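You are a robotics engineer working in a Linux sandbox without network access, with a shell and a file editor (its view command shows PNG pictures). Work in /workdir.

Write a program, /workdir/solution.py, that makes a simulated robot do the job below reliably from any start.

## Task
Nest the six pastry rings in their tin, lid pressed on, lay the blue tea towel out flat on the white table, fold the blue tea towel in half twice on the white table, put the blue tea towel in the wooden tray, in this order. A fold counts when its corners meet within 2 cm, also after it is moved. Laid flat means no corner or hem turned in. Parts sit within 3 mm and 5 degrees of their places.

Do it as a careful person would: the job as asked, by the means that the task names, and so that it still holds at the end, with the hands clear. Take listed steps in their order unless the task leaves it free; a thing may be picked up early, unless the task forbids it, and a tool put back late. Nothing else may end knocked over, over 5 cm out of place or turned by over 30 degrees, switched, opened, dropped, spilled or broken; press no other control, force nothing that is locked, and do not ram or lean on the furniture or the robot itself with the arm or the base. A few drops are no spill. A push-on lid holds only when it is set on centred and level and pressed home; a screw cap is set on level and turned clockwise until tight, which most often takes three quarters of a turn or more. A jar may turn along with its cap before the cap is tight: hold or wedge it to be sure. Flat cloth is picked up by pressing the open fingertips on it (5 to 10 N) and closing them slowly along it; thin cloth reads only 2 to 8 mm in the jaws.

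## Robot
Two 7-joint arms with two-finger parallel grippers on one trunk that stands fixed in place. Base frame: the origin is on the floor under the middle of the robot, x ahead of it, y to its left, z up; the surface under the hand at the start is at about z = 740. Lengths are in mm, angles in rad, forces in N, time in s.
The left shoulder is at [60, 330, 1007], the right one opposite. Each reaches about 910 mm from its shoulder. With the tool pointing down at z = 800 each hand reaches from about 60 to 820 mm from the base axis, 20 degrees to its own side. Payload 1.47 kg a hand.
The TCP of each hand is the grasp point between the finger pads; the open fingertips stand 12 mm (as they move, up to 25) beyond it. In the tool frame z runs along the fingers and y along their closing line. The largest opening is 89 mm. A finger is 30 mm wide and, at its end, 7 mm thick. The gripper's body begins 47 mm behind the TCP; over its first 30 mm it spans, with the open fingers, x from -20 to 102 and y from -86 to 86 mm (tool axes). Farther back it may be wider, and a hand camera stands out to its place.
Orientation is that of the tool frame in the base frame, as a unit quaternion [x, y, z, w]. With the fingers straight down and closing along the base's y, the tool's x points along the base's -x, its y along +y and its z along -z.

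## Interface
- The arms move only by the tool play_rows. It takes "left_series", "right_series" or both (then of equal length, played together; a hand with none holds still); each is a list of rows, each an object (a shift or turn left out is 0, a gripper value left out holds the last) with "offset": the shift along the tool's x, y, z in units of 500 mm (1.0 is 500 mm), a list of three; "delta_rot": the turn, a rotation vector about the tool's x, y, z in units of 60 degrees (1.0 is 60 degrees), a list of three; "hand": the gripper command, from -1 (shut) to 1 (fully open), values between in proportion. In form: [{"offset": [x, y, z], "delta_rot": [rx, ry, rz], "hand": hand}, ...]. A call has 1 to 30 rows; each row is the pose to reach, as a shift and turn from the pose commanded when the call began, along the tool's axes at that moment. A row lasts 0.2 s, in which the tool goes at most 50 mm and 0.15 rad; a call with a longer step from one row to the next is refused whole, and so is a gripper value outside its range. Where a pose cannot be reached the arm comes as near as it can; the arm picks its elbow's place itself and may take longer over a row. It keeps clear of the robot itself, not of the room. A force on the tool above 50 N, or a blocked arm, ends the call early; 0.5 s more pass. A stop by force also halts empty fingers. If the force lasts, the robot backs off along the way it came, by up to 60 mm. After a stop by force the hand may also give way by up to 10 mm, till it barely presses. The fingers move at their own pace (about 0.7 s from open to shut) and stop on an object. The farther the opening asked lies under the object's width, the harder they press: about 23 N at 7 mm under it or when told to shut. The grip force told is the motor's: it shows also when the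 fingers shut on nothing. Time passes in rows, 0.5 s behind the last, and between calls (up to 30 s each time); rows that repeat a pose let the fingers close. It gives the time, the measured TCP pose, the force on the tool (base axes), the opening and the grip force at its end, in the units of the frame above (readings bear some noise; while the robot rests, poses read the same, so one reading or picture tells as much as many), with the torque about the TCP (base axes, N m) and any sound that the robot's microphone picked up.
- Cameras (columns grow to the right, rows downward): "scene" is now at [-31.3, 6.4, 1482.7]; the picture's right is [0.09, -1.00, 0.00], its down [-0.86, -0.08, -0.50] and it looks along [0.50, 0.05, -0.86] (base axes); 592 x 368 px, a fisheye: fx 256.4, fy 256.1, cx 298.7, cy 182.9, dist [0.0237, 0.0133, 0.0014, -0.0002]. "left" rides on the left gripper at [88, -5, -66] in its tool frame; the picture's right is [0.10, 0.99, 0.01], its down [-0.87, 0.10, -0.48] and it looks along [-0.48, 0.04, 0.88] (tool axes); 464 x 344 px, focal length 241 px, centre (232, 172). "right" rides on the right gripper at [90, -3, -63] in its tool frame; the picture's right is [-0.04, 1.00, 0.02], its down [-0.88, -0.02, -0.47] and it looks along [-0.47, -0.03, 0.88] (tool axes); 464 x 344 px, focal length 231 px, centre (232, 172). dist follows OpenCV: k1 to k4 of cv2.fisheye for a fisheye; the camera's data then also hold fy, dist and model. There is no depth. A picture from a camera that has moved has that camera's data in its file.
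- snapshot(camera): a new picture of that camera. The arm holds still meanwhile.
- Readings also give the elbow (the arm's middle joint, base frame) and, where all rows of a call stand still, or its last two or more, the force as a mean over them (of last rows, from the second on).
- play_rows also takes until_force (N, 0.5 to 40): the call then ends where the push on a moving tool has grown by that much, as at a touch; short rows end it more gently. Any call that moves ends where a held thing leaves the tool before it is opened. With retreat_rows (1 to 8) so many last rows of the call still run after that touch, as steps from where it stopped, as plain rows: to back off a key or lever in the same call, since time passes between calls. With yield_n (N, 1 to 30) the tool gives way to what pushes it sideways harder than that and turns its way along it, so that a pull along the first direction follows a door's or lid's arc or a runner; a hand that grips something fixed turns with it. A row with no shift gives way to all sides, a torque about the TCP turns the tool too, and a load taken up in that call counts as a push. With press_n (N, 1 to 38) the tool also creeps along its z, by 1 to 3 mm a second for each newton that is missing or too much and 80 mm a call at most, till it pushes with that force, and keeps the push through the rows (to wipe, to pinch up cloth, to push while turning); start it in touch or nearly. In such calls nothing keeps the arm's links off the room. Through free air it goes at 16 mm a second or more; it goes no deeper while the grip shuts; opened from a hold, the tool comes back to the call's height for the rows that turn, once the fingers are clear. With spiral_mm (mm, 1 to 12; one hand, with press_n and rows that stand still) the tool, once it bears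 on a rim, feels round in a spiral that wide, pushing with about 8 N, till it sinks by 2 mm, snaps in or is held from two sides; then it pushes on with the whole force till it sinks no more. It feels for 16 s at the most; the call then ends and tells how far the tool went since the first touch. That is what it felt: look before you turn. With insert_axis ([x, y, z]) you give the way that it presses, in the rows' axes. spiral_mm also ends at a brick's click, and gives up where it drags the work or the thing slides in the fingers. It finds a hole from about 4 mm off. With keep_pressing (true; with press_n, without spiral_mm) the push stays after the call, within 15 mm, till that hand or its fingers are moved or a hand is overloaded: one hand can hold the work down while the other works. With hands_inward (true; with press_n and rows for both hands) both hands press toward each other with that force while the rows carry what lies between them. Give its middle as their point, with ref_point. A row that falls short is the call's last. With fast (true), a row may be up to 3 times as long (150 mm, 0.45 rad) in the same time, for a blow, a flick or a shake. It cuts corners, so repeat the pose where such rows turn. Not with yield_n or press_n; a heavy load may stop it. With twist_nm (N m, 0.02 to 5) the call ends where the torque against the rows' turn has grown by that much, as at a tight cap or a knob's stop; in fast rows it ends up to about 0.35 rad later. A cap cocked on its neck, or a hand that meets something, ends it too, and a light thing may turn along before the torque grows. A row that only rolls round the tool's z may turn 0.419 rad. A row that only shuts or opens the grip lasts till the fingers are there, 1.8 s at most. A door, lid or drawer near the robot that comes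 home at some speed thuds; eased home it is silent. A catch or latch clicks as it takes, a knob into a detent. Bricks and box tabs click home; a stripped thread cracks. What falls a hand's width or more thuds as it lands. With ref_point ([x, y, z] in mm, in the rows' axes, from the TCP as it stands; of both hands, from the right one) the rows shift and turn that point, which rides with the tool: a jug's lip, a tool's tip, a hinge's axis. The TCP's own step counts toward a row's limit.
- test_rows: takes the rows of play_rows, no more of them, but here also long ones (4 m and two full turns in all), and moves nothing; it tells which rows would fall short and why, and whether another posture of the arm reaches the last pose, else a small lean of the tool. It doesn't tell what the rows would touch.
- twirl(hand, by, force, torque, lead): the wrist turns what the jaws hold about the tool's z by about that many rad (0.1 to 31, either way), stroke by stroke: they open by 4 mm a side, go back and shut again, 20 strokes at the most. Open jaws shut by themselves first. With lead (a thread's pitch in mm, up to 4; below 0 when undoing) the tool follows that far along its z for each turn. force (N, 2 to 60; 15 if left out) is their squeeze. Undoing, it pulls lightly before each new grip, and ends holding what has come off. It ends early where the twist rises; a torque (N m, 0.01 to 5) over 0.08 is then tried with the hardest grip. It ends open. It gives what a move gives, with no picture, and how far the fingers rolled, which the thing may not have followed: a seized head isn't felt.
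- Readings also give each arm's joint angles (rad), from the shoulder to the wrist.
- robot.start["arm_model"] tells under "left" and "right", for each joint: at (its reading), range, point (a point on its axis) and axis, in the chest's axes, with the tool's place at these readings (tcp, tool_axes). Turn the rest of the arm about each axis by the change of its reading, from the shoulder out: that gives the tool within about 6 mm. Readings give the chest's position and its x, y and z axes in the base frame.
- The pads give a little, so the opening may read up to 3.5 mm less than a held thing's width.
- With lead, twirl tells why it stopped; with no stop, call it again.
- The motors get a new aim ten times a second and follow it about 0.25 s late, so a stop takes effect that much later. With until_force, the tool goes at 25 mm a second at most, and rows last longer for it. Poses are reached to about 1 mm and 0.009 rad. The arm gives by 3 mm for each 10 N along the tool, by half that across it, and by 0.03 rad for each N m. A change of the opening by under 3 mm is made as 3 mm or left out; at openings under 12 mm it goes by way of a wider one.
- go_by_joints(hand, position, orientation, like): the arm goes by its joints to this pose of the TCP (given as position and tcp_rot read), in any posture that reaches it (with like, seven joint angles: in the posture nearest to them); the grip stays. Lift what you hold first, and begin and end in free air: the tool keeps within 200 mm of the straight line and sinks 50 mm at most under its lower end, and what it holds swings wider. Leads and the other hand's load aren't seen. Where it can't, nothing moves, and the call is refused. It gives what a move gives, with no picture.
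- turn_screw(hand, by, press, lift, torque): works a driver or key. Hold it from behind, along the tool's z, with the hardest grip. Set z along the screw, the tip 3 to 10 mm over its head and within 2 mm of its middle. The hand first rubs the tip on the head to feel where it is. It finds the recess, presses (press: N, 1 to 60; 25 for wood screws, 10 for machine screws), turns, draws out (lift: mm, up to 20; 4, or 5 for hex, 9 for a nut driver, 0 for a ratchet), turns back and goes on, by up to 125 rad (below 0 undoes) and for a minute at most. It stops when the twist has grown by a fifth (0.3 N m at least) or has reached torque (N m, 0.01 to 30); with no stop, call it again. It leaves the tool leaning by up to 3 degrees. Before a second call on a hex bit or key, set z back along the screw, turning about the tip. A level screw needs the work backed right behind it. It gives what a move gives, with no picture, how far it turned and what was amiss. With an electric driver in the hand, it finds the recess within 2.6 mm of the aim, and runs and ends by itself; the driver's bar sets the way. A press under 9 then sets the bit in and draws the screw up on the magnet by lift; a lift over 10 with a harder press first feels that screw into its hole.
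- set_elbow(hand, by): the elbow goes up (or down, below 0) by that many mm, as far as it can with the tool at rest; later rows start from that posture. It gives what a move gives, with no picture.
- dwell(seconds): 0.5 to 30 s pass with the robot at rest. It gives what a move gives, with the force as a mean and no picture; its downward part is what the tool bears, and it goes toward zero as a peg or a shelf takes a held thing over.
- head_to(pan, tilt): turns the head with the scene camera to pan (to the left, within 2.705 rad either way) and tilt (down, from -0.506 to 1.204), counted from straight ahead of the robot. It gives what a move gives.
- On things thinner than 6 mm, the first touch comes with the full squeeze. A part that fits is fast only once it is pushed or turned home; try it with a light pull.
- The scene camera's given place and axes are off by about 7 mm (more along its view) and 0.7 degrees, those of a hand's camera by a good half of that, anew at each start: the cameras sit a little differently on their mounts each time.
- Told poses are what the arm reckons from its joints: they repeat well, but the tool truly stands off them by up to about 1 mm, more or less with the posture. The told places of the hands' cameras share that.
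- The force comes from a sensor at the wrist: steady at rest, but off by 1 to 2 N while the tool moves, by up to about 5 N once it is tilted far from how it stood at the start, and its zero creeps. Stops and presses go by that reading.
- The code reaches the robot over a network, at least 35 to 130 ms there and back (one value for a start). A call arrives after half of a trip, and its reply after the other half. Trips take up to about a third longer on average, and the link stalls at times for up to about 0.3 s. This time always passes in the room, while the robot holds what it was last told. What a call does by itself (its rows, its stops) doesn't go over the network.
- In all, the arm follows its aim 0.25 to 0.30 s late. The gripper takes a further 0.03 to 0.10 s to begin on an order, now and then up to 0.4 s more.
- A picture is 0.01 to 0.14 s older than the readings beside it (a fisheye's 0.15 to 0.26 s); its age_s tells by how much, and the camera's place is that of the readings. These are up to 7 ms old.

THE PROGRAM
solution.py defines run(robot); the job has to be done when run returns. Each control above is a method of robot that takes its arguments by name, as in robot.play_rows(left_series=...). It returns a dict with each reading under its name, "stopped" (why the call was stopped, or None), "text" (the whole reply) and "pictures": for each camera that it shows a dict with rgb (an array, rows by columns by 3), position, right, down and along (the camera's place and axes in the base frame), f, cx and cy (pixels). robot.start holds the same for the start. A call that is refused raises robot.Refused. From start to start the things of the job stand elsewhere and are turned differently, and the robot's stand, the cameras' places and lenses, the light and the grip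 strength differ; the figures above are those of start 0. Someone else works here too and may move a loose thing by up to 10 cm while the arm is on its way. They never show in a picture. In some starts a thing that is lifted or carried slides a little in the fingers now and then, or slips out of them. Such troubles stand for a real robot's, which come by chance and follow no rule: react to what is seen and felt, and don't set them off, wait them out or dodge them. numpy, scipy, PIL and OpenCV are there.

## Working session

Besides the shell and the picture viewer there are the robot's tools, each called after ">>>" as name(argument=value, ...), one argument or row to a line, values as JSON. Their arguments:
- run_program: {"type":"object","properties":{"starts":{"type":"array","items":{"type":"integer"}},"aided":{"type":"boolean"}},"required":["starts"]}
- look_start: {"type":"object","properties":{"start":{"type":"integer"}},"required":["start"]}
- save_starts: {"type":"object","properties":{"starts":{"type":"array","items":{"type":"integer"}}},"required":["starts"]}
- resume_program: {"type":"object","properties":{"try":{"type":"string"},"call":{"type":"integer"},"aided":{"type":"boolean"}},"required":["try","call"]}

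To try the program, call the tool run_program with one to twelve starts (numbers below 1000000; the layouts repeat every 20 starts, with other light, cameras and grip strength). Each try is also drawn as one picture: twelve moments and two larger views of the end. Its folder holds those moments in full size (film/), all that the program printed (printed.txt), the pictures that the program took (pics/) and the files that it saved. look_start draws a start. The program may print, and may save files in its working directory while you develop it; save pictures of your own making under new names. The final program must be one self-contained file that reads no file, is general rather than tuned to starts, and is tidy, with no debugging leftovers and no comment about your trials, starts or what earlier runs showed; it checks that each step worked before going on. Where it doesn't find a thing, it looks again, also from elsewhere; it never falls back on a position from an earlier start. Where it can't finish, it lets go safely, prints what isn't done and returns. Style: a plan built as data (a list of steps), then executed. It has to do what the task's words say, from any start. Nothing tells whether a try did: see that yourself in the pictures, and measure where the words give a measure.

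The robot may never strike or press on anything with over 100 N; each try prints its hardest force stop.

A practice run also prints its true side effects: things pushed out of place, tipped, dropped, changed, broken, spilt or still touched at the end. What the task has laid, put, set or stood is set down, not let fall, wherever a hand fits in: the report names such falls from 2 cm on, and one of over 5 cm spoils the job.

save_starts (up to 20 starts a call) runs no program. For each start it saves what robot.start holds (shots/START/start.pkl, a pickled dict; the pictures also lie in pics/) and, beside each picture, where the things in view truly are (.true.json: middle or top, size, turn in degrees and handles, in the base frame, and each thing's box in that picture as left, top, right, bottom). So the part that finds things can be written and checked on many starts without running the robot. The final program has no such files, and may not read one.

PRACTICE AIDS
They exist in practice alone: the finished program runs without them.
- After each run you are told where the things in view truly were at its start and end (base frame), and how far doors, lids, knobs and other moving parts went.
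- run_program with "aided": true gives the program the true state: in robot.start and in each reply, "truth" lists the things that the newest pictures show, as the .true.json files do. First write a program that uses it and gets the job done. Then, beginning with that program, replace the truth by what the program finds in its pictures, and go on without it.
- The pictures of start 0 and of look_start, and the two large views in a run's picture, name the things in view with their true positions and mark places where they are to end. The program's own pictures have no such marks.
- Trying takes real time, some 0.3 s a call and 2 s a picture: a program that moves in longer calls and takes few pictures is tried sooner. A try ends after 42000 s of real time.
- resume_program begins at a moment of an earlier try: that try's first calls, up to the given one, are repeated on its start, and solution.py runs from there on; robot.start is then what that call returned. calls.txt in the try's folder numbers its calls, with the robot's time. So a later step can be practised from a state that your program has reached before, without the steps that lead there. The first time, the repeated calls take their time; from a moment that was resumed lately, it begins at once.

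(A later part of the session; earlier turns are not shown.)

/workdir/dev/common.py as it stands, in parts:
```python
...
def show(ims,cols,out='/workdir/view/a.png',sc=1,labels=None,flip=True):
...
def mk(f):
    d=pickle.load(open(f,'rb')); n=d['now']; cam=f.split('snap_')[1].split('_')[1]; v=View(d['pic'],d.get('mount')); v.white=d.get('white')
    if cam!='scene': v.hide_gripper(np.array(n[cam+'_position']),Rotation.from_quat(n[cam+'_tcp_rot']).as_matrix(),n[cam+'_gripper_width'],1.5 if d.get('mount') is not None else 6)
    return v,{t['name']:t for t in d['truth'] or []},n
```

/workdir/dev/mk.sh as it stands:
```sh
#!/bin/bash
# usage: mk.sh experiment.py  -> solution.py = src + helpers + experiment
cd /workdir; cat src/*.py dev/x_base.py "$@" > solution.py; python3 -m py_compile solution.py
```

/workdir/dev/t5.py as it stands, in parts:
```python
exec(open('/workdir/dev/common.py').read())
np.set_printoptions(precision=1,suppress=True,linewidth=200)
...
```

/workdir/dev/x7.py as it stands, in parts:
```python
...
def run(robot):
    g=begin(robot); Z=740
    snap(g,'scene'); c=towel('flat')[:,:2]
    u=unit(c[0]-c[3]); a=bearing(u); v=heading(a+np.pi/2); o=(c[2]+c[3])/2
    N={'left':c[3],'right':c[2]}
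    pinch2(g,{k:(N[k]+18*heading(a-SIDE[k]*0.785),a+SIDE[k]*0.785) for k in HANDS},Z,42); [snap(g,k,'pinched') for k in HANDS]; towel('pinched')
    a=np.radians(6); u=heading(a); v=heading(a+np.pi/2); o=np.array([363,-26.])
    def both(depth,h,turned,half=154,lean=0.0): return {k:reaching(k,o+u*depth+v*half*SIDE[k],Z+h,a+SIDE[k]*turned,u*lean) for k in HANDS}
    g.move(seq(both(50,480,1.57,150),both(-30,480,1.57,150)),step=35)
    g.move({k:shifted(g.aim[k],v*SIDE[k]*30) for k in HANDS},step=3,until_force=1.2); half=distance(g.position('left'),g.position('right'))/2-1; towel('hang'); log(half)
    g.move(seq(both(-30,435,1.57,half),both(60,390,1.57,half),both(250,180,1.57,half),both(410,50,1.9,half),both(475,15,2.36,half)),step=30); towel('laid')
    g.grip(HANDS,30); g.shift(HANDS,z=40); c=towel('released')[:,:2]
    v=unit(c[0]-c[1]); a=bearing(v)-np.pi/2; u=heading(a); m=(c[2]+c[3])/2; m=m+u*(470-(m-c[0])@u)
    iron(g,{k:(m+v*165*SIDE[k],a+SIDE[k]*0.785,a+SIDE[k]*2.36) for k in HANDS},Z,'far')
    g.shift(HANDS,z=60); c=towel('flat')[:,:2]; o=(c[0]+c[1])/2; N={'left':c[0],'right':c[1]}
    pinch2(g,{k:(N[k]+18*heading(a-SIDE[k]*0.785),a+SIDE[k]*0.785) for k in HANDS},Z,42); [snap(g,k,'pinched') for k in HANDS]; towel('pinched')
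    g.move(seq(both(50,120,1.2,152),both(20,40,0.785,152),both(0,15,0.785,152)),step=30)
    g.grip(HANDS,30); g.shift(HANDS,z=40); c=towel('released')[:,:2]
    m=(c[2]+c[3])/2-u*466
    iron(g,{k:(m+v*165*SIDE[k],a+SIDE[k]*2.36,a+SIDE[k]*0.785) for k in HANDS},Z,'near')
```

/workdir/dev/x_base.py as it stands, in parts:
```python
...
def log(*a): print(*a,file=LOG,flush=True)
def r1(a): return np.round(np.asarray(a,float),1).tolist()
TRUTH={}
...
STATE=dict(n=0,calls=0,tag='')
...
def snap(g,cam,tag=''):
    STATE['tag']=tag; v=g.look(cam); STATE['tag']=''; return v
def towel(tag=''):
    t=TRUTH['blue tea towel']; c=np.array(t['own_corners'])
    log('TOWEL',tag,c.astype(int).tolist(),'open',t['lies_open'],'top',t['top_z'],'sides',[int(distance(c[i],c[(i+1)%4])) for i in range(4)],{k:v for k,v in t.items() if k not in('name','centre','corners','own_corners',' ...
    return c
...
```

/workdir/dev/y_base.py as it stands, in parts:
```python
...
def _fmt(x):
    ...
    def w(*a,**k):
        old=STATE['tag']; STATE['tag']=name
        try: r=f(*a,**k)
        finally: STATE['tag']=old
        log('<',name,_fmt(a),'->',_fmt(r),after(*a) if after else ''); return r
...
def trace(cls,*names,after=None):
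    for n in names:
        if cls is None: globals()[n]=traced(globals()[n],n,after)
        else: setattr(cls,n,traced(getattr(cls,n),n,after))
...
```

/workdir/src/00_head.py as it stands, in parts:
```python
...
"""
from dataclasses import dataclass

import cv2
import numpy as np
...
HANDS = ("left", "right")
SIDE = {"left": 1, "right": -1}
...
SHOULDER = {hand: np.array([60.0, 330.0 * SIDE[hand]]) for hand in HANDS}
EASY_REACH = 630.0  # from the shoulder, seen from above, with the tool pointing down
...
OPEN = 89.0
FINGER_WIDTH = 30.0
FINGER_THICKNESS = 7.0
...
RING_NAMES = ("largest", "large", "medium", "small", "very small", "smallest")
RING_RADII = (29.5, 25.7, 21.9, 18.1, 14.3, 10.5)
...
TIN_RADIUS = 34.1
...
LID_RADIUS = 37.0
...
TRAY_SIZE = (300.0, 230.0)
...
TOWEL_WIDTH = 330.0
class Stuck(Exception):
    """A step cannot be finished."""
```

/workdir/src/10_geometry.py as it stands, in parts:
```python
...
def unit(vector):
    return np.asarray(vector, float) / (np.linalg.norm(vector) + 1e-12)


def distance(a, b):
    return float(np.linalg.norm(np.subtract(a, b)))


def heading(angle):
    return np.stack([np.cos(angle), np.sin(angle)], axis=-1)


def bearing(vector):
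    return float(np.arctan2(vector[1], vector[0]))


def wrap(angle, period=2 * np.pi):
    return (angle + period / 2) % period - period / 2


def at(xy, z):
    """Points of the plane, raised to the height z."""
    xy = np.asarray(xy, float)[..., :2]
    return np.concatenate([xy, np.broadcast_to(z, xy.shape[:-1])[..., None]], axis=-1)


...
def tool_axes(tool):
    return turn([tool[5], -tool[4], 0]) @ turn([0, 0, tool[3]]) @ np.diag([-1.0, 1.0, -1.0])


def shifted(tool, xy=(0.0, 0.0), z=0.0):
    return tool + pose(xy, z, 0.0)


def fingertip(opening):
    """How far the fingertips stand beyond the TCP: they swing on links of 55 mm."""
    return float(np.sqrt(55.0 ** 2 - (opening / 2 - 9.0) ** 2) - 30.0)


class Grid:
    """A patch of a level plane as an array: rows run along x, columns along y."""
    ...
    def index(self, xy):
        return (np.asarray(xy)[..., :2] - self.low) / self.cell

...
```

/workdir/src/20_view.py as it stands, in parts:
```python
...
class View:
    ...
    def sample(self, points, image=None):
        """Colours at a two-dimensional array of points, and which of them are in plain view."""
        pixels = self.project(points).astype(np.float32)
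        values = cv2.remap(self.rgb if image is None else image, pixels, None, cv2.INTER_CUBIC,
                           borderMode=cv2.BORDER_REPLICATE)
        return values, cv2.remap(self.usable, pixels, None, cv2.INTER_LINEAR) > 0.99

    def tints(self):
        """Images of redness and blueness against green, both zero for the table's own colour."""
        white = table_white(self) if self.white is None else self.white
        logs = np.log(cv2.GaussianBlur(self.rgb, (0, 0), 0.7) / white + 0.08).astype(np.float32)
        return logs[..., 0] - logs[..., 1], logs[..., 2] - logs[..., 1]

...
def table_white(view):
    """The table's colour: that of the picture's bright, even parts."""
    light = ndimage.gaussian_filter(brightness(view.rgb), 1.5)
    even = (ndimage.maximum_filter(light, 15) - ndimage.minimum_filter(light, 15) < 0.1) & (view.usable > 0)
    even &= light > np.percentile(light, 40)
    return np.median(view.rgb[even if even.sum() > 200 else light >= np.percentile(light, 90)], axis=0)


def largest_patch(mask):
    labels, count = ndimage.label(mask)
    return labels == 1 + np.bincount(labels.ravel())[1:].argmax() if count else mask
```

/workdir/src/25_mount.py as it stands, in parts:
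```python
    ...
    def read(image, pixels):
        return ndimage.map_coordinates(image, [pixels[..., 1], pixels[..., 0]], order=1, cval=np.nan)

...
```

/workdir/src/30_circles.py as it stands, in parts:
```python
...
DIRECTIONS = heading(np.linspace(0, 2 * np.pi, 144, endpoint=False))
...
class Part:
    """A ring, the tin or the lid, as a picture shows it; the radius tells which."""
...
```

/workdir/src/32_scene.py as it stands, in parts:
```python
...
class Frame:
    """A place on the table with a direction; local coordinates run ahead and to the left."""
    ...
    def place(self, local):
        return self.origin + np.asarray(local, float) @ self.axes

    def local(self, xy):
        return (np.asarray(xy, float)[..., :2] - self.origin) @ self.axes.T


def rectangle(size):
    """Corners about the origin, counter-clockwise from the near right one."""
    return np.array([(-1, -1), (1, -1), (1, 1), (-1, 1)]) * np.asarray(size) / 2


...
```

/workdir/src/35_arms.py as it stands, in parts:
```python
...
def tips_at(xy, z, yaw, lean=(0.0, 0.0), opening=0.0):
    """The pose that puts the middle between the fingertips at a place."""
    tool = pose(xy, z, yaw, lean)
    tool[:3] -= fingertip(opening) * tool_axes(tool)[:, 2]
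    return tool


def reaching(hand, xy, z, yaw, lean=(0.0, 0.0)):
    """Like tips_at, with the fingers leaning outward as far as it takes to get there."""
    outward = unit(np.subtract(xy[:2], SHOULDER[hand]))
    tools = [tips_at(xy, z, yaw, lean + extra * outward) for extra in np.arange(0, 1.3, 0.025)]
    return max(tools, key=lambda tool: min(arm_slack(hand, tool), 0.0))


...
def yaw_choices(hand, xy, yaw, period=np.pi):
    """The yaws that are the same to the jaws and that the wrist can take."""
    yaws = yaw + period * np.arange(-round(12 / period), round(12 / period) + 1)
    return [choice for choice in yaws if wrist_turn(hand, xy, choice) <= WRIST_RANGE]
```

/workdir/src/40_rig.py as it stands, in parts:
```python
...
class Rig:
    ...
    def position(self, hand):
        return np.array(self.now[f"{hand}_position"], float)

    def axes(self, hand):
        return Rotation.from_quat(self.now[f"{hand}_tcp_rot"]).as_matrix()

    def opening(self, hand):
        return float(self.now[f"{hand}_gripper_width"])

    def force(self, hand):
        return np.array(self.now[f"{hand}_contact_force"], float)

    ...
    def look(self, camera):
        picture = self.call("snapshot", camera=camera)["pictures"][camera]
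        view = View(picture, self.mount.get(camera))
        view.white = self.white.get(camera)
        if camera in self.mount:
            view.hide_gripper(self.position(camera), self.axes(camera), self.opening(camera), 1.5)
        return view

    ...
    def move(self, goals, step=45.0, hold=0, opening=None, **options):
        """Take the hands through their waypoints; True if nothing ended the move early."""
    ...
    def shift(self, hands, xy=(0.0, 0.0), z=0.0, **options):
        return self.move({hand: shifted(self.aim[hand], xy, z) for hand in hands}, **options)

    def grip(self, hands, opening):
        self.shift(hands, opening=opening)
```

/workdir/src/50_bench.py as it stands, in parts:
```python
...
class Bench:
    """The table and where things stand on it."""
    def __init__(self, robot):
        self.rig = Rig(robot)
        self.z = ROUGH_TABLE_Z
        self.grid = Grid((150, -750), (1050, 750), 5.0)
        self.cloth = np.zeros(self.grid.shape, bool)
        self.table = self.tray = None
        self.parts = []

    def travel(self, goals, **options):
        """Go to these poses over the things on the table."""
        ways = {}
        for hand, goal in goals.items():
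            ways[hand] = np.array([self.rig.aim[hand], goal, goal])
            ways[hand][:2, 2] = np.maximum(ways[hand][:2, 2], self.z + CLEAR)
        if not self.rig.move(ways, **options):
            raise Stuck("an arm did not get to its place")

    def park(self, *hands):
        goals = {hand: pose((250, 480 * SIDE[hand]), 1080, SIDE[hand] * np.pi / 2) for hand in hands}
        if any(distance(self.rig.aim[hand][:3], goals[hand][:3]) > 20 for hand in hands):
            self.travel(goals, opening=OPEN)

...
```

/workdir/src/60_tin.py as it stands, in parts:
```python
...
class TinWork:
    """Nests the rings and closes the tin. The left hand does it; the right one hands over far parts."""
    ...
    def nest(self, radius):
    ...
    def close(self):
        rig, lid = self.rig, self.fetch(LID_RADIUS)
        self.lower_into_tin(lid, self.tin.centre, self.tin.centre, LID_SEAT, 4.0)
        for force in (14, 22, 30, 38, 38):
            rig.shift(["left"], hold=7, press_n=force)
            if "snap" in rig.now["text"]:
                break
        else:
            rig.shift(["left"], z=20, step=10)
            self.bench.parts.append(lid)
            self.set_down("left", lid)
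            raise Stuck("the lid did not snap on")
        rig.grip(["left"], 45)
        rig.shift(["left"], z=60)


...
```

View /workdir/view/a.png

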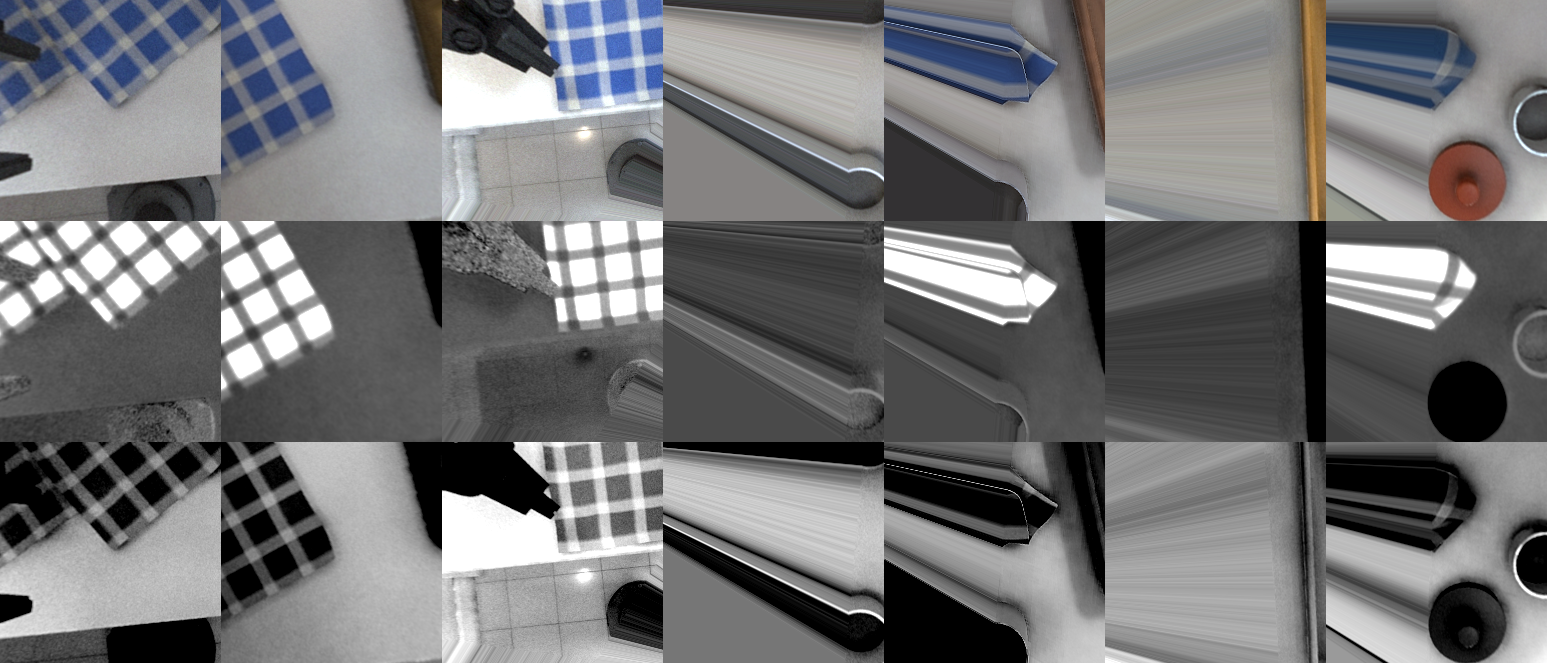

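```bash
cd /workdir && cat > src/34_cloth.py <<'E'
# ---------------------------------------------------------------- the towel in pictures


@dataclass
class Tip:
    """A place where the towel's outline comes to a point."""
    place: np.ndarray
    inward: np.ndarray
    angle: float


def grown(mask, by, grid):
    return ndimage.distance_transform_edt(~mask) * grid.cell <= by


def towel_mask(views, grid, z):
    """The cells that the towel covers: its blue squares and the pale stripes beside them."""
    dye, seen = np.zeros(grid.shape), np.zeros(grid.shape)
    for view in views:
        red, blue = view.tints()
        values, in_view = view.sample(at(grid.xy, z), blue - red)
        weight = in_view / np.linalg.norm(at(grid.xy, z) - view.position, axis=-1) ** 8
        dye, seen = dye + values * weight, seen + weight
    dye /= seen + 1e-60
    squares = ndimage.binary_opening(dye > 0.28, iterations=int(np.ceil(2 / grid.cell)))
    if not squares.any():
        raise Stuck("the towel is not in sight")
    near = largest_patch(grown(squares, 15, grid))
    around = grown(near, 25, grid) & ~near & (seen > 0)
    mask = near & (dye > 0.075 + np.clip(np.median(dye[around]) if around.any() else 0, -0.03, 0.05))
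    return largest_patch(ndimage.binary_fill_holes(~grown(~grown(mask, 14, grid), 14, grid)))


def outline(mask, grid):
    """Points along a patch's border, 2 mm apart."""
    contours, _ = cv2.findContours(mask.astype(np.uint8), cv2.RETR_EXTERNAL, cv2.CHAIN_APPROX_NONE)
    points = ndimage.gaussian_filter1d(grid.place(max(contours, key=len)[:, 0, ::-1]), 1.5, axis=0, mode="wrap")
    points = np.vstack([points, points[:1]])
    run = np.r_[0, np.cumsum(np.linalg.norm(np.diff(points, axis=0), axis=1))]
    return np.stack([np.interp(np.arange(0, run[-1], 2.0), run, axis) for axis in points.T], axis=-1)


def tip_at(border, index):
    """The tip at a point of the border; where straight edges meet there, it is their crossing."""
    sides = [border[(index + way * np.arange(8, 36)) % len(border)] for way in (1, -1)]
    middles = [side.mean(axis=0) for side in sides]
    ways = [unit(np.linspace(-1, 1, len(side)) @ side) for side in sides]
    angle = float(np.arccos(np.clip(ways[0] @ ways[1], -1, 1)))
    runs = np.linalg.lstsq(np.transpose([ways[0], -ways[1]]), middles[1] - middles[0], rcond=None)[0]
    crossing = middles[0] + runs[0] * ways[0]
    if abs(angle - np.pi / 2) < 0.35 and distance(crossing, border[index]) < 13:
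        return Tip(crossing, unit(ways[0] + ways[1]), angle)
    return Tip(border[index], unit(np.mean(middles, axis=0) - border[index]), angle)


def find_tips(border):
    """The border's outward points."""
    chord = np.roll(border, -20, axis=0) - np.roll(border, 20, axis=0)
    out = border - np.roll(border, 20, axis=0)
    sense = np.sign(cv2.contourArea(border.astype(np.float32), oriented=True))
    bulge = sense * (out[:, 0] * chord[:, 1] - out[:, 1] * chord[:, 0]) / (np.linalg.norm(chord, axis=1) + 1e-9)
    peaks = (bulge > 16) & (bulge == ndimage.maximum_filter1d(bulge, 31, mode="wrap"))
    return [tip_at(border, index) for index in np.flatnonzero(peaks)]


def farthest_tip(border, direction):
    return tip_at(border, int(np.argmax(border @ direction)))


E
cat > src/70_towel.py <<'E'
# ---------------------------------------------------------------- handling the towel

HANG = 485.0  # fingertips this far over the table hold the towel clear of it by a short edge


def together(*stations):
    """Each hand's waypoints, from stations that give a pose for each hand."""
    return {hand: [station[hand] for station in stations] for hand in stations[0]}


class Hands:
    """Pinches, carries and lets go of cloth."""

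    def __init__(self, bench):
        self.bench, self.rig = bench, bench.rig
        self.inward = {}  # for each hand that holds cloth: where the cloth leaves it, from its yaw

    def spot(self, hand, xy, height, yaw=None, lean=(0.0, 0.0)):
        return reaching(hand, xy, self.bench.z + height, self.rig.aim[hand][3] if yaw is None else yaw, lean)

    def tips(self, hand):
        return self.rig.position(hand) + fingertip(0) * self.rig.axes(hand)[:, 2]

    def span(self):
        return distance(self.tips("left"), self.tips("right"))

    def resting(self, hand, xy, yaw, lean, opening):
        """The pose in which the lowest corner of the open fingertips is just over the table."""
        tool = self.spot(hand, xy, 0, yaw, lean)
        dip = np.abs(tool_axes(tool)[2, :2]) @ [FINGER_WIDTH / 2, opening / 2]
        return tips_at(xy, self.bench.z + 3.5 + dip, yaw, tool[4:], opening)

    def pinch(self, shapes, opening):
        """Press the open fingertips on the cloth and close them; shapes give each hand's pose by opening."""
        rig = self.rig
        openings = np.r_[[opening] * 4, np.linspace(opening, 0, int(opening / 5.5) + 1)[1:], 0, 0]
        paths = {hand: [shape(width) for width in openings] for hand, shape in shapes.items()}
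        self.carry({hand: [shifted(path[0], z=70), path[0]] for hand, path in paths.items()}, step=25, opening=opening)
        rig.move(paths, opening=openings, press_n=7)
        self.inward.update(dict.fromkeys(shapes, 0.0))
        self.carry({hand: shifted(path[-1], z=22) for hand, path in paths.items()})

    def scoop(self, tips, yaws, opening, rise=0.0, beyond=6.0):
        """Pinch at tips: the inner finger pins the cloth, and the outer one sweeps the tip up to it."""
        def shape(hand, width):
            tip, tilt = tips[hand], min(np.arcsin(min(rise / (width + FINGER_THICKNESS), 1.0)), 0.36)
            middle = tip.place + (opening - beyond - np.cos(tilt) * width / 2) * tip.inward
            tool = self.resting(hand, middle, yaws[hand], tilt * tip.inward, opening)
            return shifted(tool, z=np.sin(tilt) * (width - opening) / 2)

        self.pinch({hand: partial(shape, hand) for hand in tips}, opening)
        self.inward.update({hand: wrap(bearing(tips[hand].inward) - yaws[hand]) for hand in tips})

    def carry(self, goals, step=30.0, **options):
        if not self.rig.move(goals, step=step, **options):
            raise Stuck(self.rig.now["stopped"] or "an arm did not get to its place")
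        if any(self.rig.opening(hand) < 0.7 for hand in self.inward):
            raise Stuck("the towel is not in the grip")

    def stretch(self, limit):
        """Draw the hands apart till the cloth between them is just taut; gives their distance."""
        rig = self.rig
        apart = unit((self.tips("left") - self.tips("right"))[:2])
        slack = (rig.force("right") - rig.force("left"))[:2] @ apart
        for _ in range(6):
            way = max(limit - self.span(), 2.0) / 2 * apart
            if rig.move({hand: shifted(rig.aim[hand], SIDE[hand] * way) for hand in HANDS}, step=3, until_force=1.3):
                raise Stuck("the towel did not come taut")
            if (rig.force("right") - rig.force("left"))[:2] @ apart - slack > 1.0:
                break
        span = self.span()
        self.carry({hand: shifted(rig.aim[hand], -4 * SIDE[hand] * apart) for hand in HANDS})
        return span

    def release(self, hands, opening):
        self.rig.grip(hands, opening)
        for hand in hands:
            self.inward.pop(hand, None)


def easy_yaw(hand, xy, yaw, wanted, period=np.pi):
    return min(yaw_choices(hand, xy, yaw, period), key=lambda choice: abs(choice - wanted))


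class TowelWork:
    """Spreads the towel in the lane between the tin and the tray, folds it and puts it away."""

    def __init__(self, bench):
        self.bench, self.rig, self.hands = bench, bench.rig, Hands(bench)

    @property
    def lane(self):
        """The frame of the free lane: from the front edge, along its middle."""
        bench = self.bench
        left = bench.table.local(bench.tin.centre)[1] - LID_RADIUS
        right = bench.table.local(bench.tray.place(rectangle(TRAY_SIZE)))[:, 1].max()
        return Frame(bench.table.place((0, max((left + right) / 2, left - TOWEL_WIDTH / 2 - 55))), bench.table.yaw)

    def border(self, views, centre, half, cell=1.5):
        grid = Grid.around(centre, half, cell)
        return outline(towel_mask(views, grid, self.bench.z + 3), grid)

    def look_down(self, hand, xy, height, yaw):
        """A picture of a place from a hand that stands this high."""
        self.hands.carry({hand: self.hands.spot(hand, xy + (45 - 0.3 * height) * heading(yaw), height, yaw)},
                         step=45, hold=1, opening=OPEN)
        return self.rig.look(hand)

    def take_tip(self, hand, tip, wanted_yaw):
        """Look at a tip from close by and pinch it."""
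        yaw = easy_yaw(hand, tip.place, bearing(tip.inward) + np.pi / 2, wanted_yaw)
        border = self.border([self.look_down(hand, tip.place, 125, yaw)], tip.place, 130, 1.0)
        outward = border @ -tip.inward - 3 * np.maximum(np.linalg.norm(border - tip.place, axis=1) - 30, 0)
        close = tip_at(border, int(outward.argmax()))
        if distance(close.place, tip.place) > 45:
            raise Stuck("the towel's tip was no longer in its place")
        self.hands.scoop({hand: close}, {hand: easy_yaw(hand, close.place, bearing(close.inward) + np.pi / 2, yaw)}, 52)

    def take_any_tip(self):
        """With the right hand, pinch the tip that stands out farthest from the heap."""
        bench = self.bench
        bench.park(*HANDS)
        middle = self.border([self.rig.look("scene")], self.lane.place((300, 0)), 600, 4.0).mean(axis=0)
        border = self.border([self.look_down("right", middle, 330, -np.pi / 2)], middle, 350)

        def merit(tip):
            room = min(distance(tip.place, bench.tin.centre) - LID_RADIUS, bench.table.local(tip.place)[0] + 15,
                       (np.abs(bench.tray.local(tip.place)) - np.divide(TRAY_SIZE, 2)).max())
            return (distance(tip.place, border.mean(axis=0)) - 30 * tip.angle - 10 * max(30 - room, 0)
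                    - max(distance(tip.place, SHOULDER["right"]) - EASY_REACH, 0))

        tips = find_tips(border) or [farthest_tip(border, direction) for direction in DIRECTIONS[::18]]
        self.take_tip("right", max(tips, key=merit), -np.pi)

    def take_lowest_corner(self):
        """Let the towel hang, draw its lowest corner out over the table and pinch it with the left hand."""
        hands, lane = self.hands, self.lane

        def holder(side, height):
            return hands.spot("right", lane.place((140, side)), height)

        yaw = lane.yaw + 1.5 * np.pi
        hands.carry({"right": [hands.spot("right", hands.tips("right"), 150), holder(100, 600)]})
        hands.carry({"left": hands.spot("left", lane.place((140, 330)), 170, yaw, 0.45 * heading(yaw))}, step=45, hold=2)
        view = self.rig.look("left")
        red, blue = view.tints()
        sheet = Grid((-60, -40), (340, 400), 4.0).xy
        dye, seen = view.sample(at(lane.place(sheet * [1, 0] + [0, 100]), self.bench.z + sheet[..., 1]), blue - red)
        hanging = ndimage.binary_opening((dye > 0.25) & seen)
        length = np.clip(600 - sheet[hanging, 1].min(initial=300), 300, 560)
        log('length',length)
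        hands.carry({"right": [holder(140, length + 30), holder(10, length - 40), holder(-220, length - 215)]}, step=25)
        border = self.border([self.look_down("left", lane.place((140, 90)), 250, yaw)], lane.place((140, 60)), 250)
        self.take_tip("left", farthest_tip(border, lane.axes[1]), np.pi)

    def take_next_corner(self):
        """Lay the two loose corners on the table and move the right hand to the one at the left hand's short edge."""
        hands, lane = self.hands, self.lane

        def ridge(depth, height, span):
            return {hand: hands.spot(hand, lane.place((depth, SIDE[hand] * span / 2 - 40)), height) for hand in HANDS}

        span = hands.span()
        hands.carry({"left": hands.spot("left", hands.tips("left"), 120)})
        hands.carry(ridge(60, 330, span))
        span = hands.stretch(600) - 10
        hands.carry(together(ridge(20, 330, span), ridge(120, 255, span), ridge(340, 115, span)), step=25)
        hands.carry({"right": hands.spot("right", lane.place((350, -190)), 45)})
        hands.release(["right"], 50)
        self.rig.shift(["right"], z=150)
        corner = hands.tips("left")
        border = self.border([self.look_down("right", lane.place((140, -20)), 260, lane.yaw - np.pi)], lane.place((140, 0)), 300)
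        tips = [tip for tip in find_tips(border) if lane.local(tip.place)[0] < 260]
        log('tips',[(r1(t.place),round(t.angle,2),round(distance(at(t.place,self.bench.z),corner))) for t in tips])
        tip = min(tips, key=lambda tip: abs(distance(at(tip.place, self.bench.z), corner) - 290), default=None)
        if tip is None:
            raise Stuck("no loose corner came to lie on the table")
        self.take_tip("right", tip, -np.pi / 2)

    def edge(self, depth, height, span, turned=None, lean=0.0):
        """Both hands on a short edge that runs across the lane."""
        lane, hands = self.lane, self.hands
        return {hand: hands.spot(hand, lane.place((depth, SIDE[hand] * span / 2)), height,
                                 None if turned is None else lane.yaw + SIDE[hand] * turned, lean * lane.axes[0])
                for hand in HANDS}

    def open_out(self):
        """Hang the towel by a short edge and lay the other one flat near the table's front."""
        hands = self.hands
        hands.carry(together(self.edge(230, 200, 250), self.edge(200, HANG, 250)))
        span = hands.stretch(TOWEL_WIDTH + 15) - 8
        if span < TOWEL_WIDTH - 75:
            raise Stuck("the hands do not hold the ends of a short edge")
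        hands.carry(together(*[self.edge(depth, height, span) for depth, height in
                               ((-45, HANG), (-45, 430), (60, 390), (390, 220), (400, 120), (350, 35))]))
        hands.release(HANDS, 50)
        self.rig.shift(HANDS, z=110)

    def lay_flat(self):
        """Take the towel up by its two near corners and draw it flat over the table's front edge."""
        hands, lane = self.hands, self.lane
        hands.carry(self.edge(110, 170, 420, np.pi / 2), step=45, hold=1, opening=OPEN)
        border = self.border([self.rig.look(hand) for hand in HANDS], lane.place((120, 0)), 300, 1.0)
        tips = {hand: farthest_tip(border, heading(lane.yaw + SIDE[hand] * 0.75 * np.pi)) for hand in HANDS}
        log('corners',tips); towel('before')
        if abs(distance(tips["left"].place, tips["right"].place) - TOWEL_WIDTH) > 30:
            raise Stuck("the towel's near corners do not lie open")
        hands.scoop(tips, {hand: bearing(tips[hand].inward) + SIDE[hand] * np.pi / 2 for hand in HANDS}, 52)
        snap(self.rig,'left','pinched'); snap(self.rig,'right','pinched'); towel('pinched')
        span = hands.span()
        hands.carry(together(self.edge(200, 200, span, 1.2), self.edge(200, HANG, span, np.pi / 2)))
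        span = hands.stretch(TOWEL_WIDTH + 15) - 8
        hands.carry(together(*[self.edge(depth, height, span, turned, lean) for depth, height, turned, lean in (
            (-45, HANG, 1.57, 0), (-45, 430, 1.57, 0), (60, 385, 1.57, 0), (250, 180, 1.57, 0), (410, 50, 2.1, 0), (470, 16, 2.36, 0.3))]))
        snap(self.rig,'left','laid'); snap(self.rig,'right','laid'); towel('laid')
        hands.release(HANDS, 30)
        hands.carry(together(self.edge(490, 30, span + 50, 2.36, 0.3), self.edge(470, 90, span + 50, 2.36, 0.3)), step=20)
        snap(self.rig,'left','released'); snap(self.rig,'right','released'); towel('released')


E
python3 - <<'E'
h=open('src/00_head.py').read()
h=h.replace('from dataclasses import dataclass\n','from dataclasses import dataclass\nfrom functools import partial\n')
open('src/00_head.py','w').write(h)
s=open('src/60_tin.py').read()
s=s.replace('''        rig.grip(["left"], 45)
''','''        self.bench.tin = self.tin
        rig.grip(["left"], 45)
''')
open('src/60_tin.py','w').write(s)
s=open('src/50_bench.py').read()
s=s.replace('self.table = self.tray = None','self.table = self.tray = self.tin = None')
open('src/50_bench.py','w').write(s)
E
cat >> dev/y_base.py <<'E'
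def _tw(*a):
    t=TRUTH.get('blue tea towel'); return 'TOWEL %s open %s'%(np.array(t['own_corners']).astype(int).tolist(),t['lies_open']) if t else ''
trace(TowelWork,*[n for n in vars(TowelWork) if n.startswith(('take_','open_','lay_','fold_','put_','measure','check'))],after=_tw)
trace(Hands,'stretch','scoop',after=lambda h,*a:_fmt([h.rig.opening(k) for k in HANDS]))
def save_state(b):
    log('STATE',STATE['calls'],repr(dict(z=float(b.z),table=(b.table.origin.tolist(),float(b.table.yaw)),tray=(b.tray.origin.tolist(),float(b.tray.yaw)),tin=b.tin.centre.tolist(),mount={h:m.tolist() for h,m in b.rig.mount.items()},white={h:m.tolist() for h,m in b.rig.white.items()})))
def load_state(b,s):
    b.z=s['z']; b.table=Frame(np.array(s['table'][0]),s['table'][1]); b.tray=Frame(np.array(s['tray'][0]),s['tray'][1]); b.tin=Part(np.array(s['tin']),TIN_RADIUS,1); b.rig.mount={h:np.array(m) for h,m in s['mount'].items()}; b.rig.white={h:np.array(m) for h,m in s['white'].items()}
E
cat > dev/y2.py <<'E'
def run(robot):
    b=Bench(robot); t=TinWork(b); w=TowelWork(b)
    for name,f in [('explore',b.explore)]+[(n,lambda r=r:t.nest(r)) for n,r in zip(RING_NAMES,RING_RADII)]+[('lid',t.close)]:
        for k in range(4):
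            try: log('STEP',name); f(); break
            except Stuck as e: log('STUCK',e); print('STUCK',name,e); t.tin=None
        else: return
    b.park(*HANDS); save_state(b)
    try:
        for f in (w.take_any_tip,w.take_lowest_corner,w.take_next_corner,w.open_out,w.lay_flat):
            f(); snap(b.rig,'scene','after'); towel('after')
    except Stuck as e: log('STUCK',e); print('STUCK',e); snap(b.rig,'scene','stuck'); towel('stuck')
E
dev/mk.sh dev/y_base.py dev/y2.py; cat > dev/t7.py <<'E'
exec(open('/workdir/dev/common.py').read())
A=[]
for f,k in [('runs/007_start0/snap_009_left_corner.pkl',0),('runs/014_start0/snap_007_right_fold1.pkl',1),('runs/013_start0/snap_012_left_near1.pkl',0),('runs/005_start0/snap_002_left_heap.pkl',3),('runs/007_start0/snap_003_left_tip.pkl',3),('runs/014_start0/snap_001_scene_.pkl',0)]:
    v,T,n=mk(f); c=np.array(T['blue tea towel']['own_corners'][k]); G=Grid.around(c,200,1); w=table_white(v); P=at(G.xy,743)
    im=np.ascontiguousarray(v.sample(P)[0]/w*170); B=outline(towel_mask([v],G,743),G)
    for p in G.index(B).astype(int): im[p[0],p[1]]=(255,255,0)
    for t in find_tips(B): cv2.line(im,G.index(t.place)[::-1].astype(int),G.index(t.place+30*t.inward)[::-1].astype(int),(255,0,0),2)
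    A.append(im)
show(A,3,sc=0.8)
E
python3 dev/t7.py
```

```text
(no output)
```

View /workdir/view/a.png

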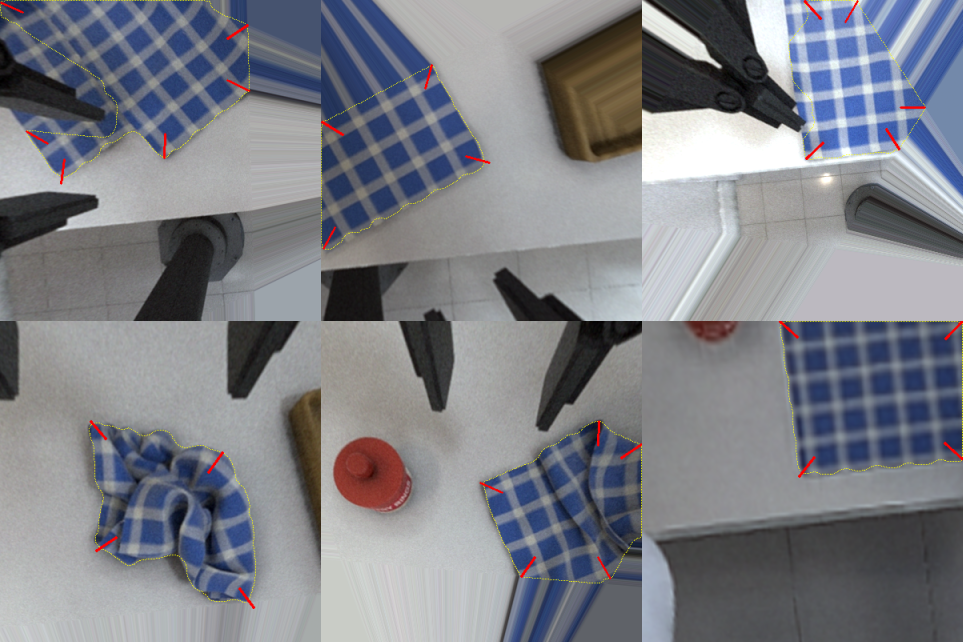

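>>> run_program(
  starts=[1,11,13,17],
  aided=true,
)

```text
start 1: the program ran to its end; ended at 332 s after 225 calls; force stops 0; side effects: blue towel is still touched; picture: runs/030_start1/film.png
truly, at the start (base frame, mm): smallest pastry ring middle [216.0, -105.0, 762.0], turned 157.0 degrees; very small pastry ring middle [342.0, 108.0, 762.0], turned 133.0 degrees; small pastry ring middle [484.0, 111.0, 762.0], turned -119.0 degrees; medium pastry ring middle [306.0, -34.0, 762.0], turned 166.0 degrees; large pastry ring middle [354.0, 206.0, 762.0], turned -99.0 degrees; largest pastry ring middle [328.0, -202.0, 762.0], turned -94.0 degrees; tin lid middle [383.0, 297.0, 761.0], turned -33.0 degrees; blue tea towel middle [469.0, -25.0, 771.0], its own corners [[562.0, 70.0, 749.0], [576.0, -19.0, 748.0], [366.0, -115.0, 748.0], [527.0, 20.0, 790.0]], 18% lying open; white table top [580.0, 320.0, 747.0], turned -94.0 degrees; linen tray top [425.0, -375.0, 753.0], turned -96.0 degrees; ring tin middle [486.0, 218.0, 766.0], turned -150.0 degrees; wooden tray middle [425.0, -375.0, 762.0], turned -96.0 degrees; green t-shirt middle [484.0, 508.0, 775.0], its own corners (two of the hem, then the upper outer ends) [[531.0, 447.0, 749.0], [446.0, 490.0, 748.0], [551.0, 562.0, 748.0], [532.0, 521.0, 783.0]], the middle of its top edge [522.0, 530.0, 776.0], 22% lying open
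truly, at the end (base frame, mm): tin lid middle [488.0, 220.0, 791.0], turned -30.0 degrees; blue tea towel middle [417.0, -41.0, 1047.0], its own corners [[421.0, 94.0, 1234.0], [401.0, -158.0, 1232.0], [447.0, -188.0, 811.0], [456.0, 127.0, 853.0]], 10% lying open; white table top [580.0, 320.0, 747.0], turned -94.0 degrees; linen tray top [425.0, -375.0, 753.0], turned -96.0 degrees
STUCK smallest a part did not arrive in the grip
STUCK lid a part did not go into its place
STUCK the hands do not hold the ends of a short edge

start 11: the program ran to its end; ended at 240 s after 163 calls; force stops 0; side effects: blue towel is still touched; picture: runs/030_start11/film.png
truly, at the start (base frame, mm): smallest pastry ring middle [465.0, 265.0, 756.0], turned -40.0 degrees; very small pastry ring middle [307.0, 222.0, 756.0], turned -88.0 degrees; small pastry ring middle [463.0, 19.0, 756.0], turned -161.0 degrees; medium pastry ring middle [334.0, -43.0, 756.0], turned 29.0 degrees; large pastry ring middle [349.0, -108.0, 756.0], turned 42.0 degrees; largest pastry ring middle [367.0, -189.0, 756.0], turned -27.0 degrees; tin lid middle [405.0, 120.0, 755.0], turned 2.0 degrees; blue tea towel middle [547.0, -86.0, 761.0], its own corners [[629.0, 32.0, 743.0], [657.0, -62.0, 742.0], [446.0, -185.0, 742.0], [561.0, -93.0, 800.0]], 20% lying open; white table top [611.0, 288.0, 741.0], turned -85.0 degrees; linen tray top [567.0, -378.0, 747.0], turned -78.0 degrees; ring tin middle [513.0, 174.0, 760.0], turned -108.0 degrees; wooden tray middle [567.0, -378.0, 756.0], turned -78.0 degrees; green t-shirt middle [487.0, 459.0, 769.0], its own corners (two of the hem, then the upper outer ends) [[544.0, 405.0, 743.0], [453.0, 435.0, 742.0], [546.0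, 523.0, 742.0], [533.0, 479.0, 777.0]], the middle of its top edge [522.0, 487.0, 770.0], 22% lying open
truly, at the end (base frame, mm): tin lid middle [516.0, 173.0, 785.0], turned 2.0 degrees; blue tea towel middle [455.0, -264.0, 920.0], its own corners [[463.0, -268.0, 1089.0], [519.0, -252.0, 907.0], [433.0, -182.0, 850.0], [446.0, -214.0, 787.0]], 12% lying open; wooden tray middle [567.0, -378.0, 756.0], turned -78.0 degrees; ring tin middle [516.0, 173.0, 760.0], turned -108.0 degrees
STUCK an arm did not get to its place

start 13: the program ran to its end; ended at 290 s after 181 calls; force stops 0; side effects: blue towel is still touched; picture: runs/030_start13/film.png
truly, at the start (base frame, mm): smallest pastry ring middle [314.0, -232.0, 755.0], turned 34.0 degrees; very small pastry ring middle [536.0, 55.0, 755.0], turned -136.0 degrees; small pastry ring middle [412.0, 131.0, 755.0], turned -135.0 degrees; medium pastry ring middle [346.0, 217.0, 755.0], turned 81.0 degrees; large pastry ring middle [343.0, 24.0, 755.0], turned 12.0 degrees; largest pastry ring middle [420.0, 296.0, 755.0], turned -80.0 degrees; tin lid middle [353.0, -70.0, 754.0], turned 35.0 degrees; blue tea towel middle [574.0, -89.0, 768.0], its own corners [[648.0, -17.0, 741.0], [668.0, -96.0, 741.0], [456.0, -151.0, 741.0], [653.0, -42.0, 798.0]], 17% lying open; white table top [659.0, 296.0, 740.0], turned -94.0 degrees; linen tray top [459.0, -383.0, 746.0], turned -81.0 degrees; ring tin middle [565.0, 197.0, 759.0], turned -141.0 degrees; wooden tray middle [459.0, -383.0, 755.0], turned -81.0 degrees; green t-shirt middle [564.0, 484.0, 769.0], its own corners (two of the hem, then the upper outer ends) [[611.0, 422.0, 742.0], [526.0, 466.0, 742.0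], [631.0, 538.0, 742.0], [612.0, 497.0, 777.0]], the middle of its top edge [602.0, 506.0, 770.0], 22% lying open
truly, at the end (base frame, mm): tin lid middle [569.0, 198.0, 785.0], turned 35.0 degrees; blue tea towel middle [482.0, -55.0, 1020.0], its own corners [[498.0, 89.0, 1247.0], [480.0, -156.0, 1227.0], [483.0, -245.0, 807.0], [529.0, 67.0, 774.0]], 8% lying open; white table top [659.0, 296.0, 740.0], turned -94.0 degrees; linen tray top [459.0, -383.0, 746.0], turned -81.0 degrees
STUCK the hands do not hold the ends of a short edge

start 17: the program ran to its end; ended at 269 s after 180 calls; force stops 0; side effects: blue towel is still touched; picture: runs/030_start17/film.png
truly, at the start (base frame, mm): smallest pastry ring middle [407.0, 177.0, 748.0], turned -86.0 degrees; very small pastry ring middle [351.0, 150.0, 748.0], turned 104.0 degrees; small pastry ring middle [354.0, 93.0, 748.0], turned -60.0 degrees; medium pastry ring middle [317.0, -96.0, 748.0], turned -15.0 degrees; large pastry ring middle [334.0, 4.0, 748.0], turned -107.0 degrees; largest pastry ring middle [327.0, -192.0, 748.0], turned -86.0 degrees; tin lid middle [403.0, 262.0, 747.0], turned 82.0 degrees; blue tea towel middle [578.0, -27.0, 755.0], its own corners [[684.0, 87.0, 757.0], [681.0, 0.0, 734.0], [485.0, -156.0, 734.0], [623.0, 24.0, 785.0]], 20% lying open; white table top [620.0, 351.0, 733.0], turned -90.0 degrees; linen tray top [520.0, -358.0, 739.0], turned -88.0 degrees; ring tin middle [511.0, 253.0, 752.0], turned -63.0 degrees; wooden tray middle [520.0, -358.0, 748.0], turned -88.0 degrees; green t-shirt middle [511.0, 532.0, 762.0], its own corners (two of the hem, then the upper outer ends) [[563.0, 473.0, 735.0], [475.0, 511.0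, 735.0], [575.0, 590.0, 734.0], [558.0, 548.0, 770.0]], the middle of its top edge [548.0, 556.0, 762.0], 22% lying open
truly, at the end (base frame, mm): tin lid middle [514.0, 254.0, 777.0], turned 81.0 degrees; blue tea towel middle [618.0, -14.0, 755.0], its own corners [[585.0, 235.0, 738.0], [630.0, 176.0, 734.0], [633.0, -235.0, 762.0], [629.0, -93.0, 734.0]], 34% lying open; linen tray top [520.0, -358.0, 739.0], turned -88.0 degrees; ring tin middle [514.0, 254.0, 752.0], turned -63.0 degrees; green t-shirt middle [511.0, 532.0, 762.0], its own corners (two of the hem, then the upper outer ends) [[563.0, 473.0, 735.0], [475.0, 511.0, 735.0], [575.0, 590.0, 734.0], [558.0, 548.0, 770.0]], the middle of its top edge [548.0, 556.0, 762.0], 22% lying open; wooden tray middle [520.0, -358.0, 748.0], turned -88.0 degrees
STUCK smallest a part was not in the grip
STUCK no loose corner came to lie on the table
```

```bash
cd /workdir; cat > dev/lg.sh <<'E'
#!/bin/bash
# cloth part of the logs, short
for d in "$@"; do echo == $d; sed -n '/^STATE/,$p' $d/log.txt | grep -v -E "^  #|^STATE|^< (take|open|lay|fold)" | sed -E 's/Tip\(place=array//g; s/inward=array//g; s/([0-9]\.[0-9]{2})[0-9]+/\1/g; s/ +/ /g; s/ \{\}$//' | cut -c1-210; done
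E
chmod +x dev/lg.sh; dev/lg.sh runs/030*
```

```text
== runs/030_start1
< scoop (., {right:([ 354.60, -109.24]), ([0.98, 0.16]), angle=1.36)}, {right:-4.55}, 52) -> None (88.90, 2.70)
TOWEL after [[563, 70, 748], [576, -19, 748], [399, -102, 780], [524, 20, 790]] open 0.17 top 821.0 sides [89, 198, 174, 76]
length 496.0
< scoop (., {left:([306.59, 115.94]), ([ 0.12, -0.99]), angle=1.57)}, {left:3.27}, 52) -> None (1.90, 2.70)
TOWEL after [[314, 69, 769], [304, -112, 748], [333, -246, 1039], [348, -224, 748]] open 0.28 top 1048.0 sides [182, 321, 292, 295]
< stretch (., 600) -> 535.38 (1.90, 2.70)
tips [([408.9, -129.7], 1.61, 362), ([401.9, 48.8], 1.58, 234)]
< scoop (., {right:([396.13 , 52.34]), ([ 0.98, -0.19]), angle=1.57)}, {right:-1.77}, 52) -> None (1.90, 2.30)
TOWEL after [[563, 180, 860], [439, 37, 766], [479, -259, 748], [410, -128, 748]] open 0.36 top 874.0 sides [211, 299, 148, 361]
 ! clearance 22 slack 27
< stretch (., 345.00) -> 256.89 (1.90, 2.30)
STUCK the hands do not hold the ends of a short edge
TOWEL stuck [[421, 94, 1234], [401, -158, 1232], [448, -189, 811], [455, 126, 853]] open 0.1 top 1252.0 sides [252, 424, 317, 383]
== runs/030_start11
< scoop (., {right:([583.40, 18.21 ]), ([-0.07, -0.99]), angle=2.90)}, {right:-3.22}, 52) -> None (88.90, 4.70)
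TOWEL after [[593, -21, 757], [651, -89, 742], [444, -187, 742], [556, -98, 801]] open 0.19 top 804.0 sides [90, 229, 154, 96]
length 560.0
 ! clearance 4 slack 88
 ! clearance 10 slack 80
< scoop (., {left:([ 449.23, -140.11]), ([ 0.07, -0.99]), angle=1.47)}, {left:3.22}, 52) -> None (10.90, 4.70)
TOWEL after [[463, -268, 1089], [517, -254, 907], [433, -182, 759], [446, -230, 772]] open 0.12 top 1118.0 sides [190, 184, 51, 319]
 ! clearance -23 slack 51
left hand out of reach, approached as far as the arm can: row 4 (row 4: the arm would meet the other arm; short by 9.0 mm and 0.0 rad)
right_position: [451.7, -277.5, 1110.3]
right_tcp_rot: [0.99, -0 ('l', [451.1, -185.9, 875.9], [0.6, -0.5, 0.2], 10.9)
STUCK an arm did not get to its place
TOWEL stuck [[463, -268, 1089], [519, -252, 907], [433, -182, 850], [446, -214, 787]] open 0.12 top 1118.0 sides [191, 124, 71, 307]
== runs/030_start13
< scoop (., {right:([ 528.51, -211.00]), ([-0.09, 0.99]), angle=1.66)}, {right:-3.04}, 52) -> None (88.80, 5.30)
TOWEL after [[648, -16, 741], [668, -96, 741], [459, -135, 741], [642, -58, 777]] open 0.16 top 813.0 sides [82, 212, 201, 55]
length 460.0
< scoop (., {left:([494.22 , 97.57]), ([-0.67, -0.74]), angle=1.52)}, {left:2.40}, 52) -> None (2.90, 5.30)
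TOWEL after [[461, 65, 781], [406, 31, 761], [356, -225, 947], [475, -309, 836]] open 0.26 top 1014.0 sides [67, 320, 183, 378]
< stretch (., 600) -> 462.16 (2.90, 5.50)
tips [([559.3, 140.3], 0.9, 143), ([430.9, 56.0], 1.57, 257)]
< scoop (., {right:([429.14, 59.61]), ([ 0.96, -0.25]), angle=1.59)}, {right:-1.83}, 52) -> None (2.90, 2.40)
TOWEL after [[644, 142, 878], [473, 45, 760], [577, -251, 789], [572, -231, 742]] open 0.46 top 878.0 sides [229, 315, 51, 403]
 ! clearance 10 slack 6
< stretch (., 345.00) -> 249.21 (2.40, 2.40)
STUCK the hands do not hold the ends of a short edge
TOWEL stuck [[498, 90, 1247], [480, -156, 1227], [485, -245, 807], [532, 66, 774]] open 0.08 top 1247.0 sides [247, 429, 316, 474]
== runs/030_start17
< scoop (., {right:([ 541.57, -179.90]), ([-0.28 , 0.95]), angle=1.35)}, {right:-2.85}, 52) -> None (88.80, 3.10)
TOWEL after [[686, 86, 757], [681, 0, 734], [481, -157, 749], [622, 13, 771]] open 0.19 top 796.0 sides [89, 254, 221, 98]
length 560.0
< scoop (., {left:([430.82, -45.28]), ([ 0.15, -0.98]), angle=1.83)}, {left:3.30}, 52) -> None (2.40, 3.10)
TOWEL after [[399, -73, 734], [502, -147, 735], [382, -265, 1087], [451, -256, 900]] open 0.13 top 1104.0 sides [126, 390, 199, 252]
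 ! clearance 15 slack 134
 ! clearance 23 slack 149
< stretch (., 600) -> 399.04 (2.40, 3.10)
tips []
STUCK no loose corner came to lie on the table
TOWEL stuck [[585, 235, 738], [630, 176, 734], [633, -235, 762], [629, -93, 734]] open 0.34 top 867.0 sides [74, 411, 144, 330]
```

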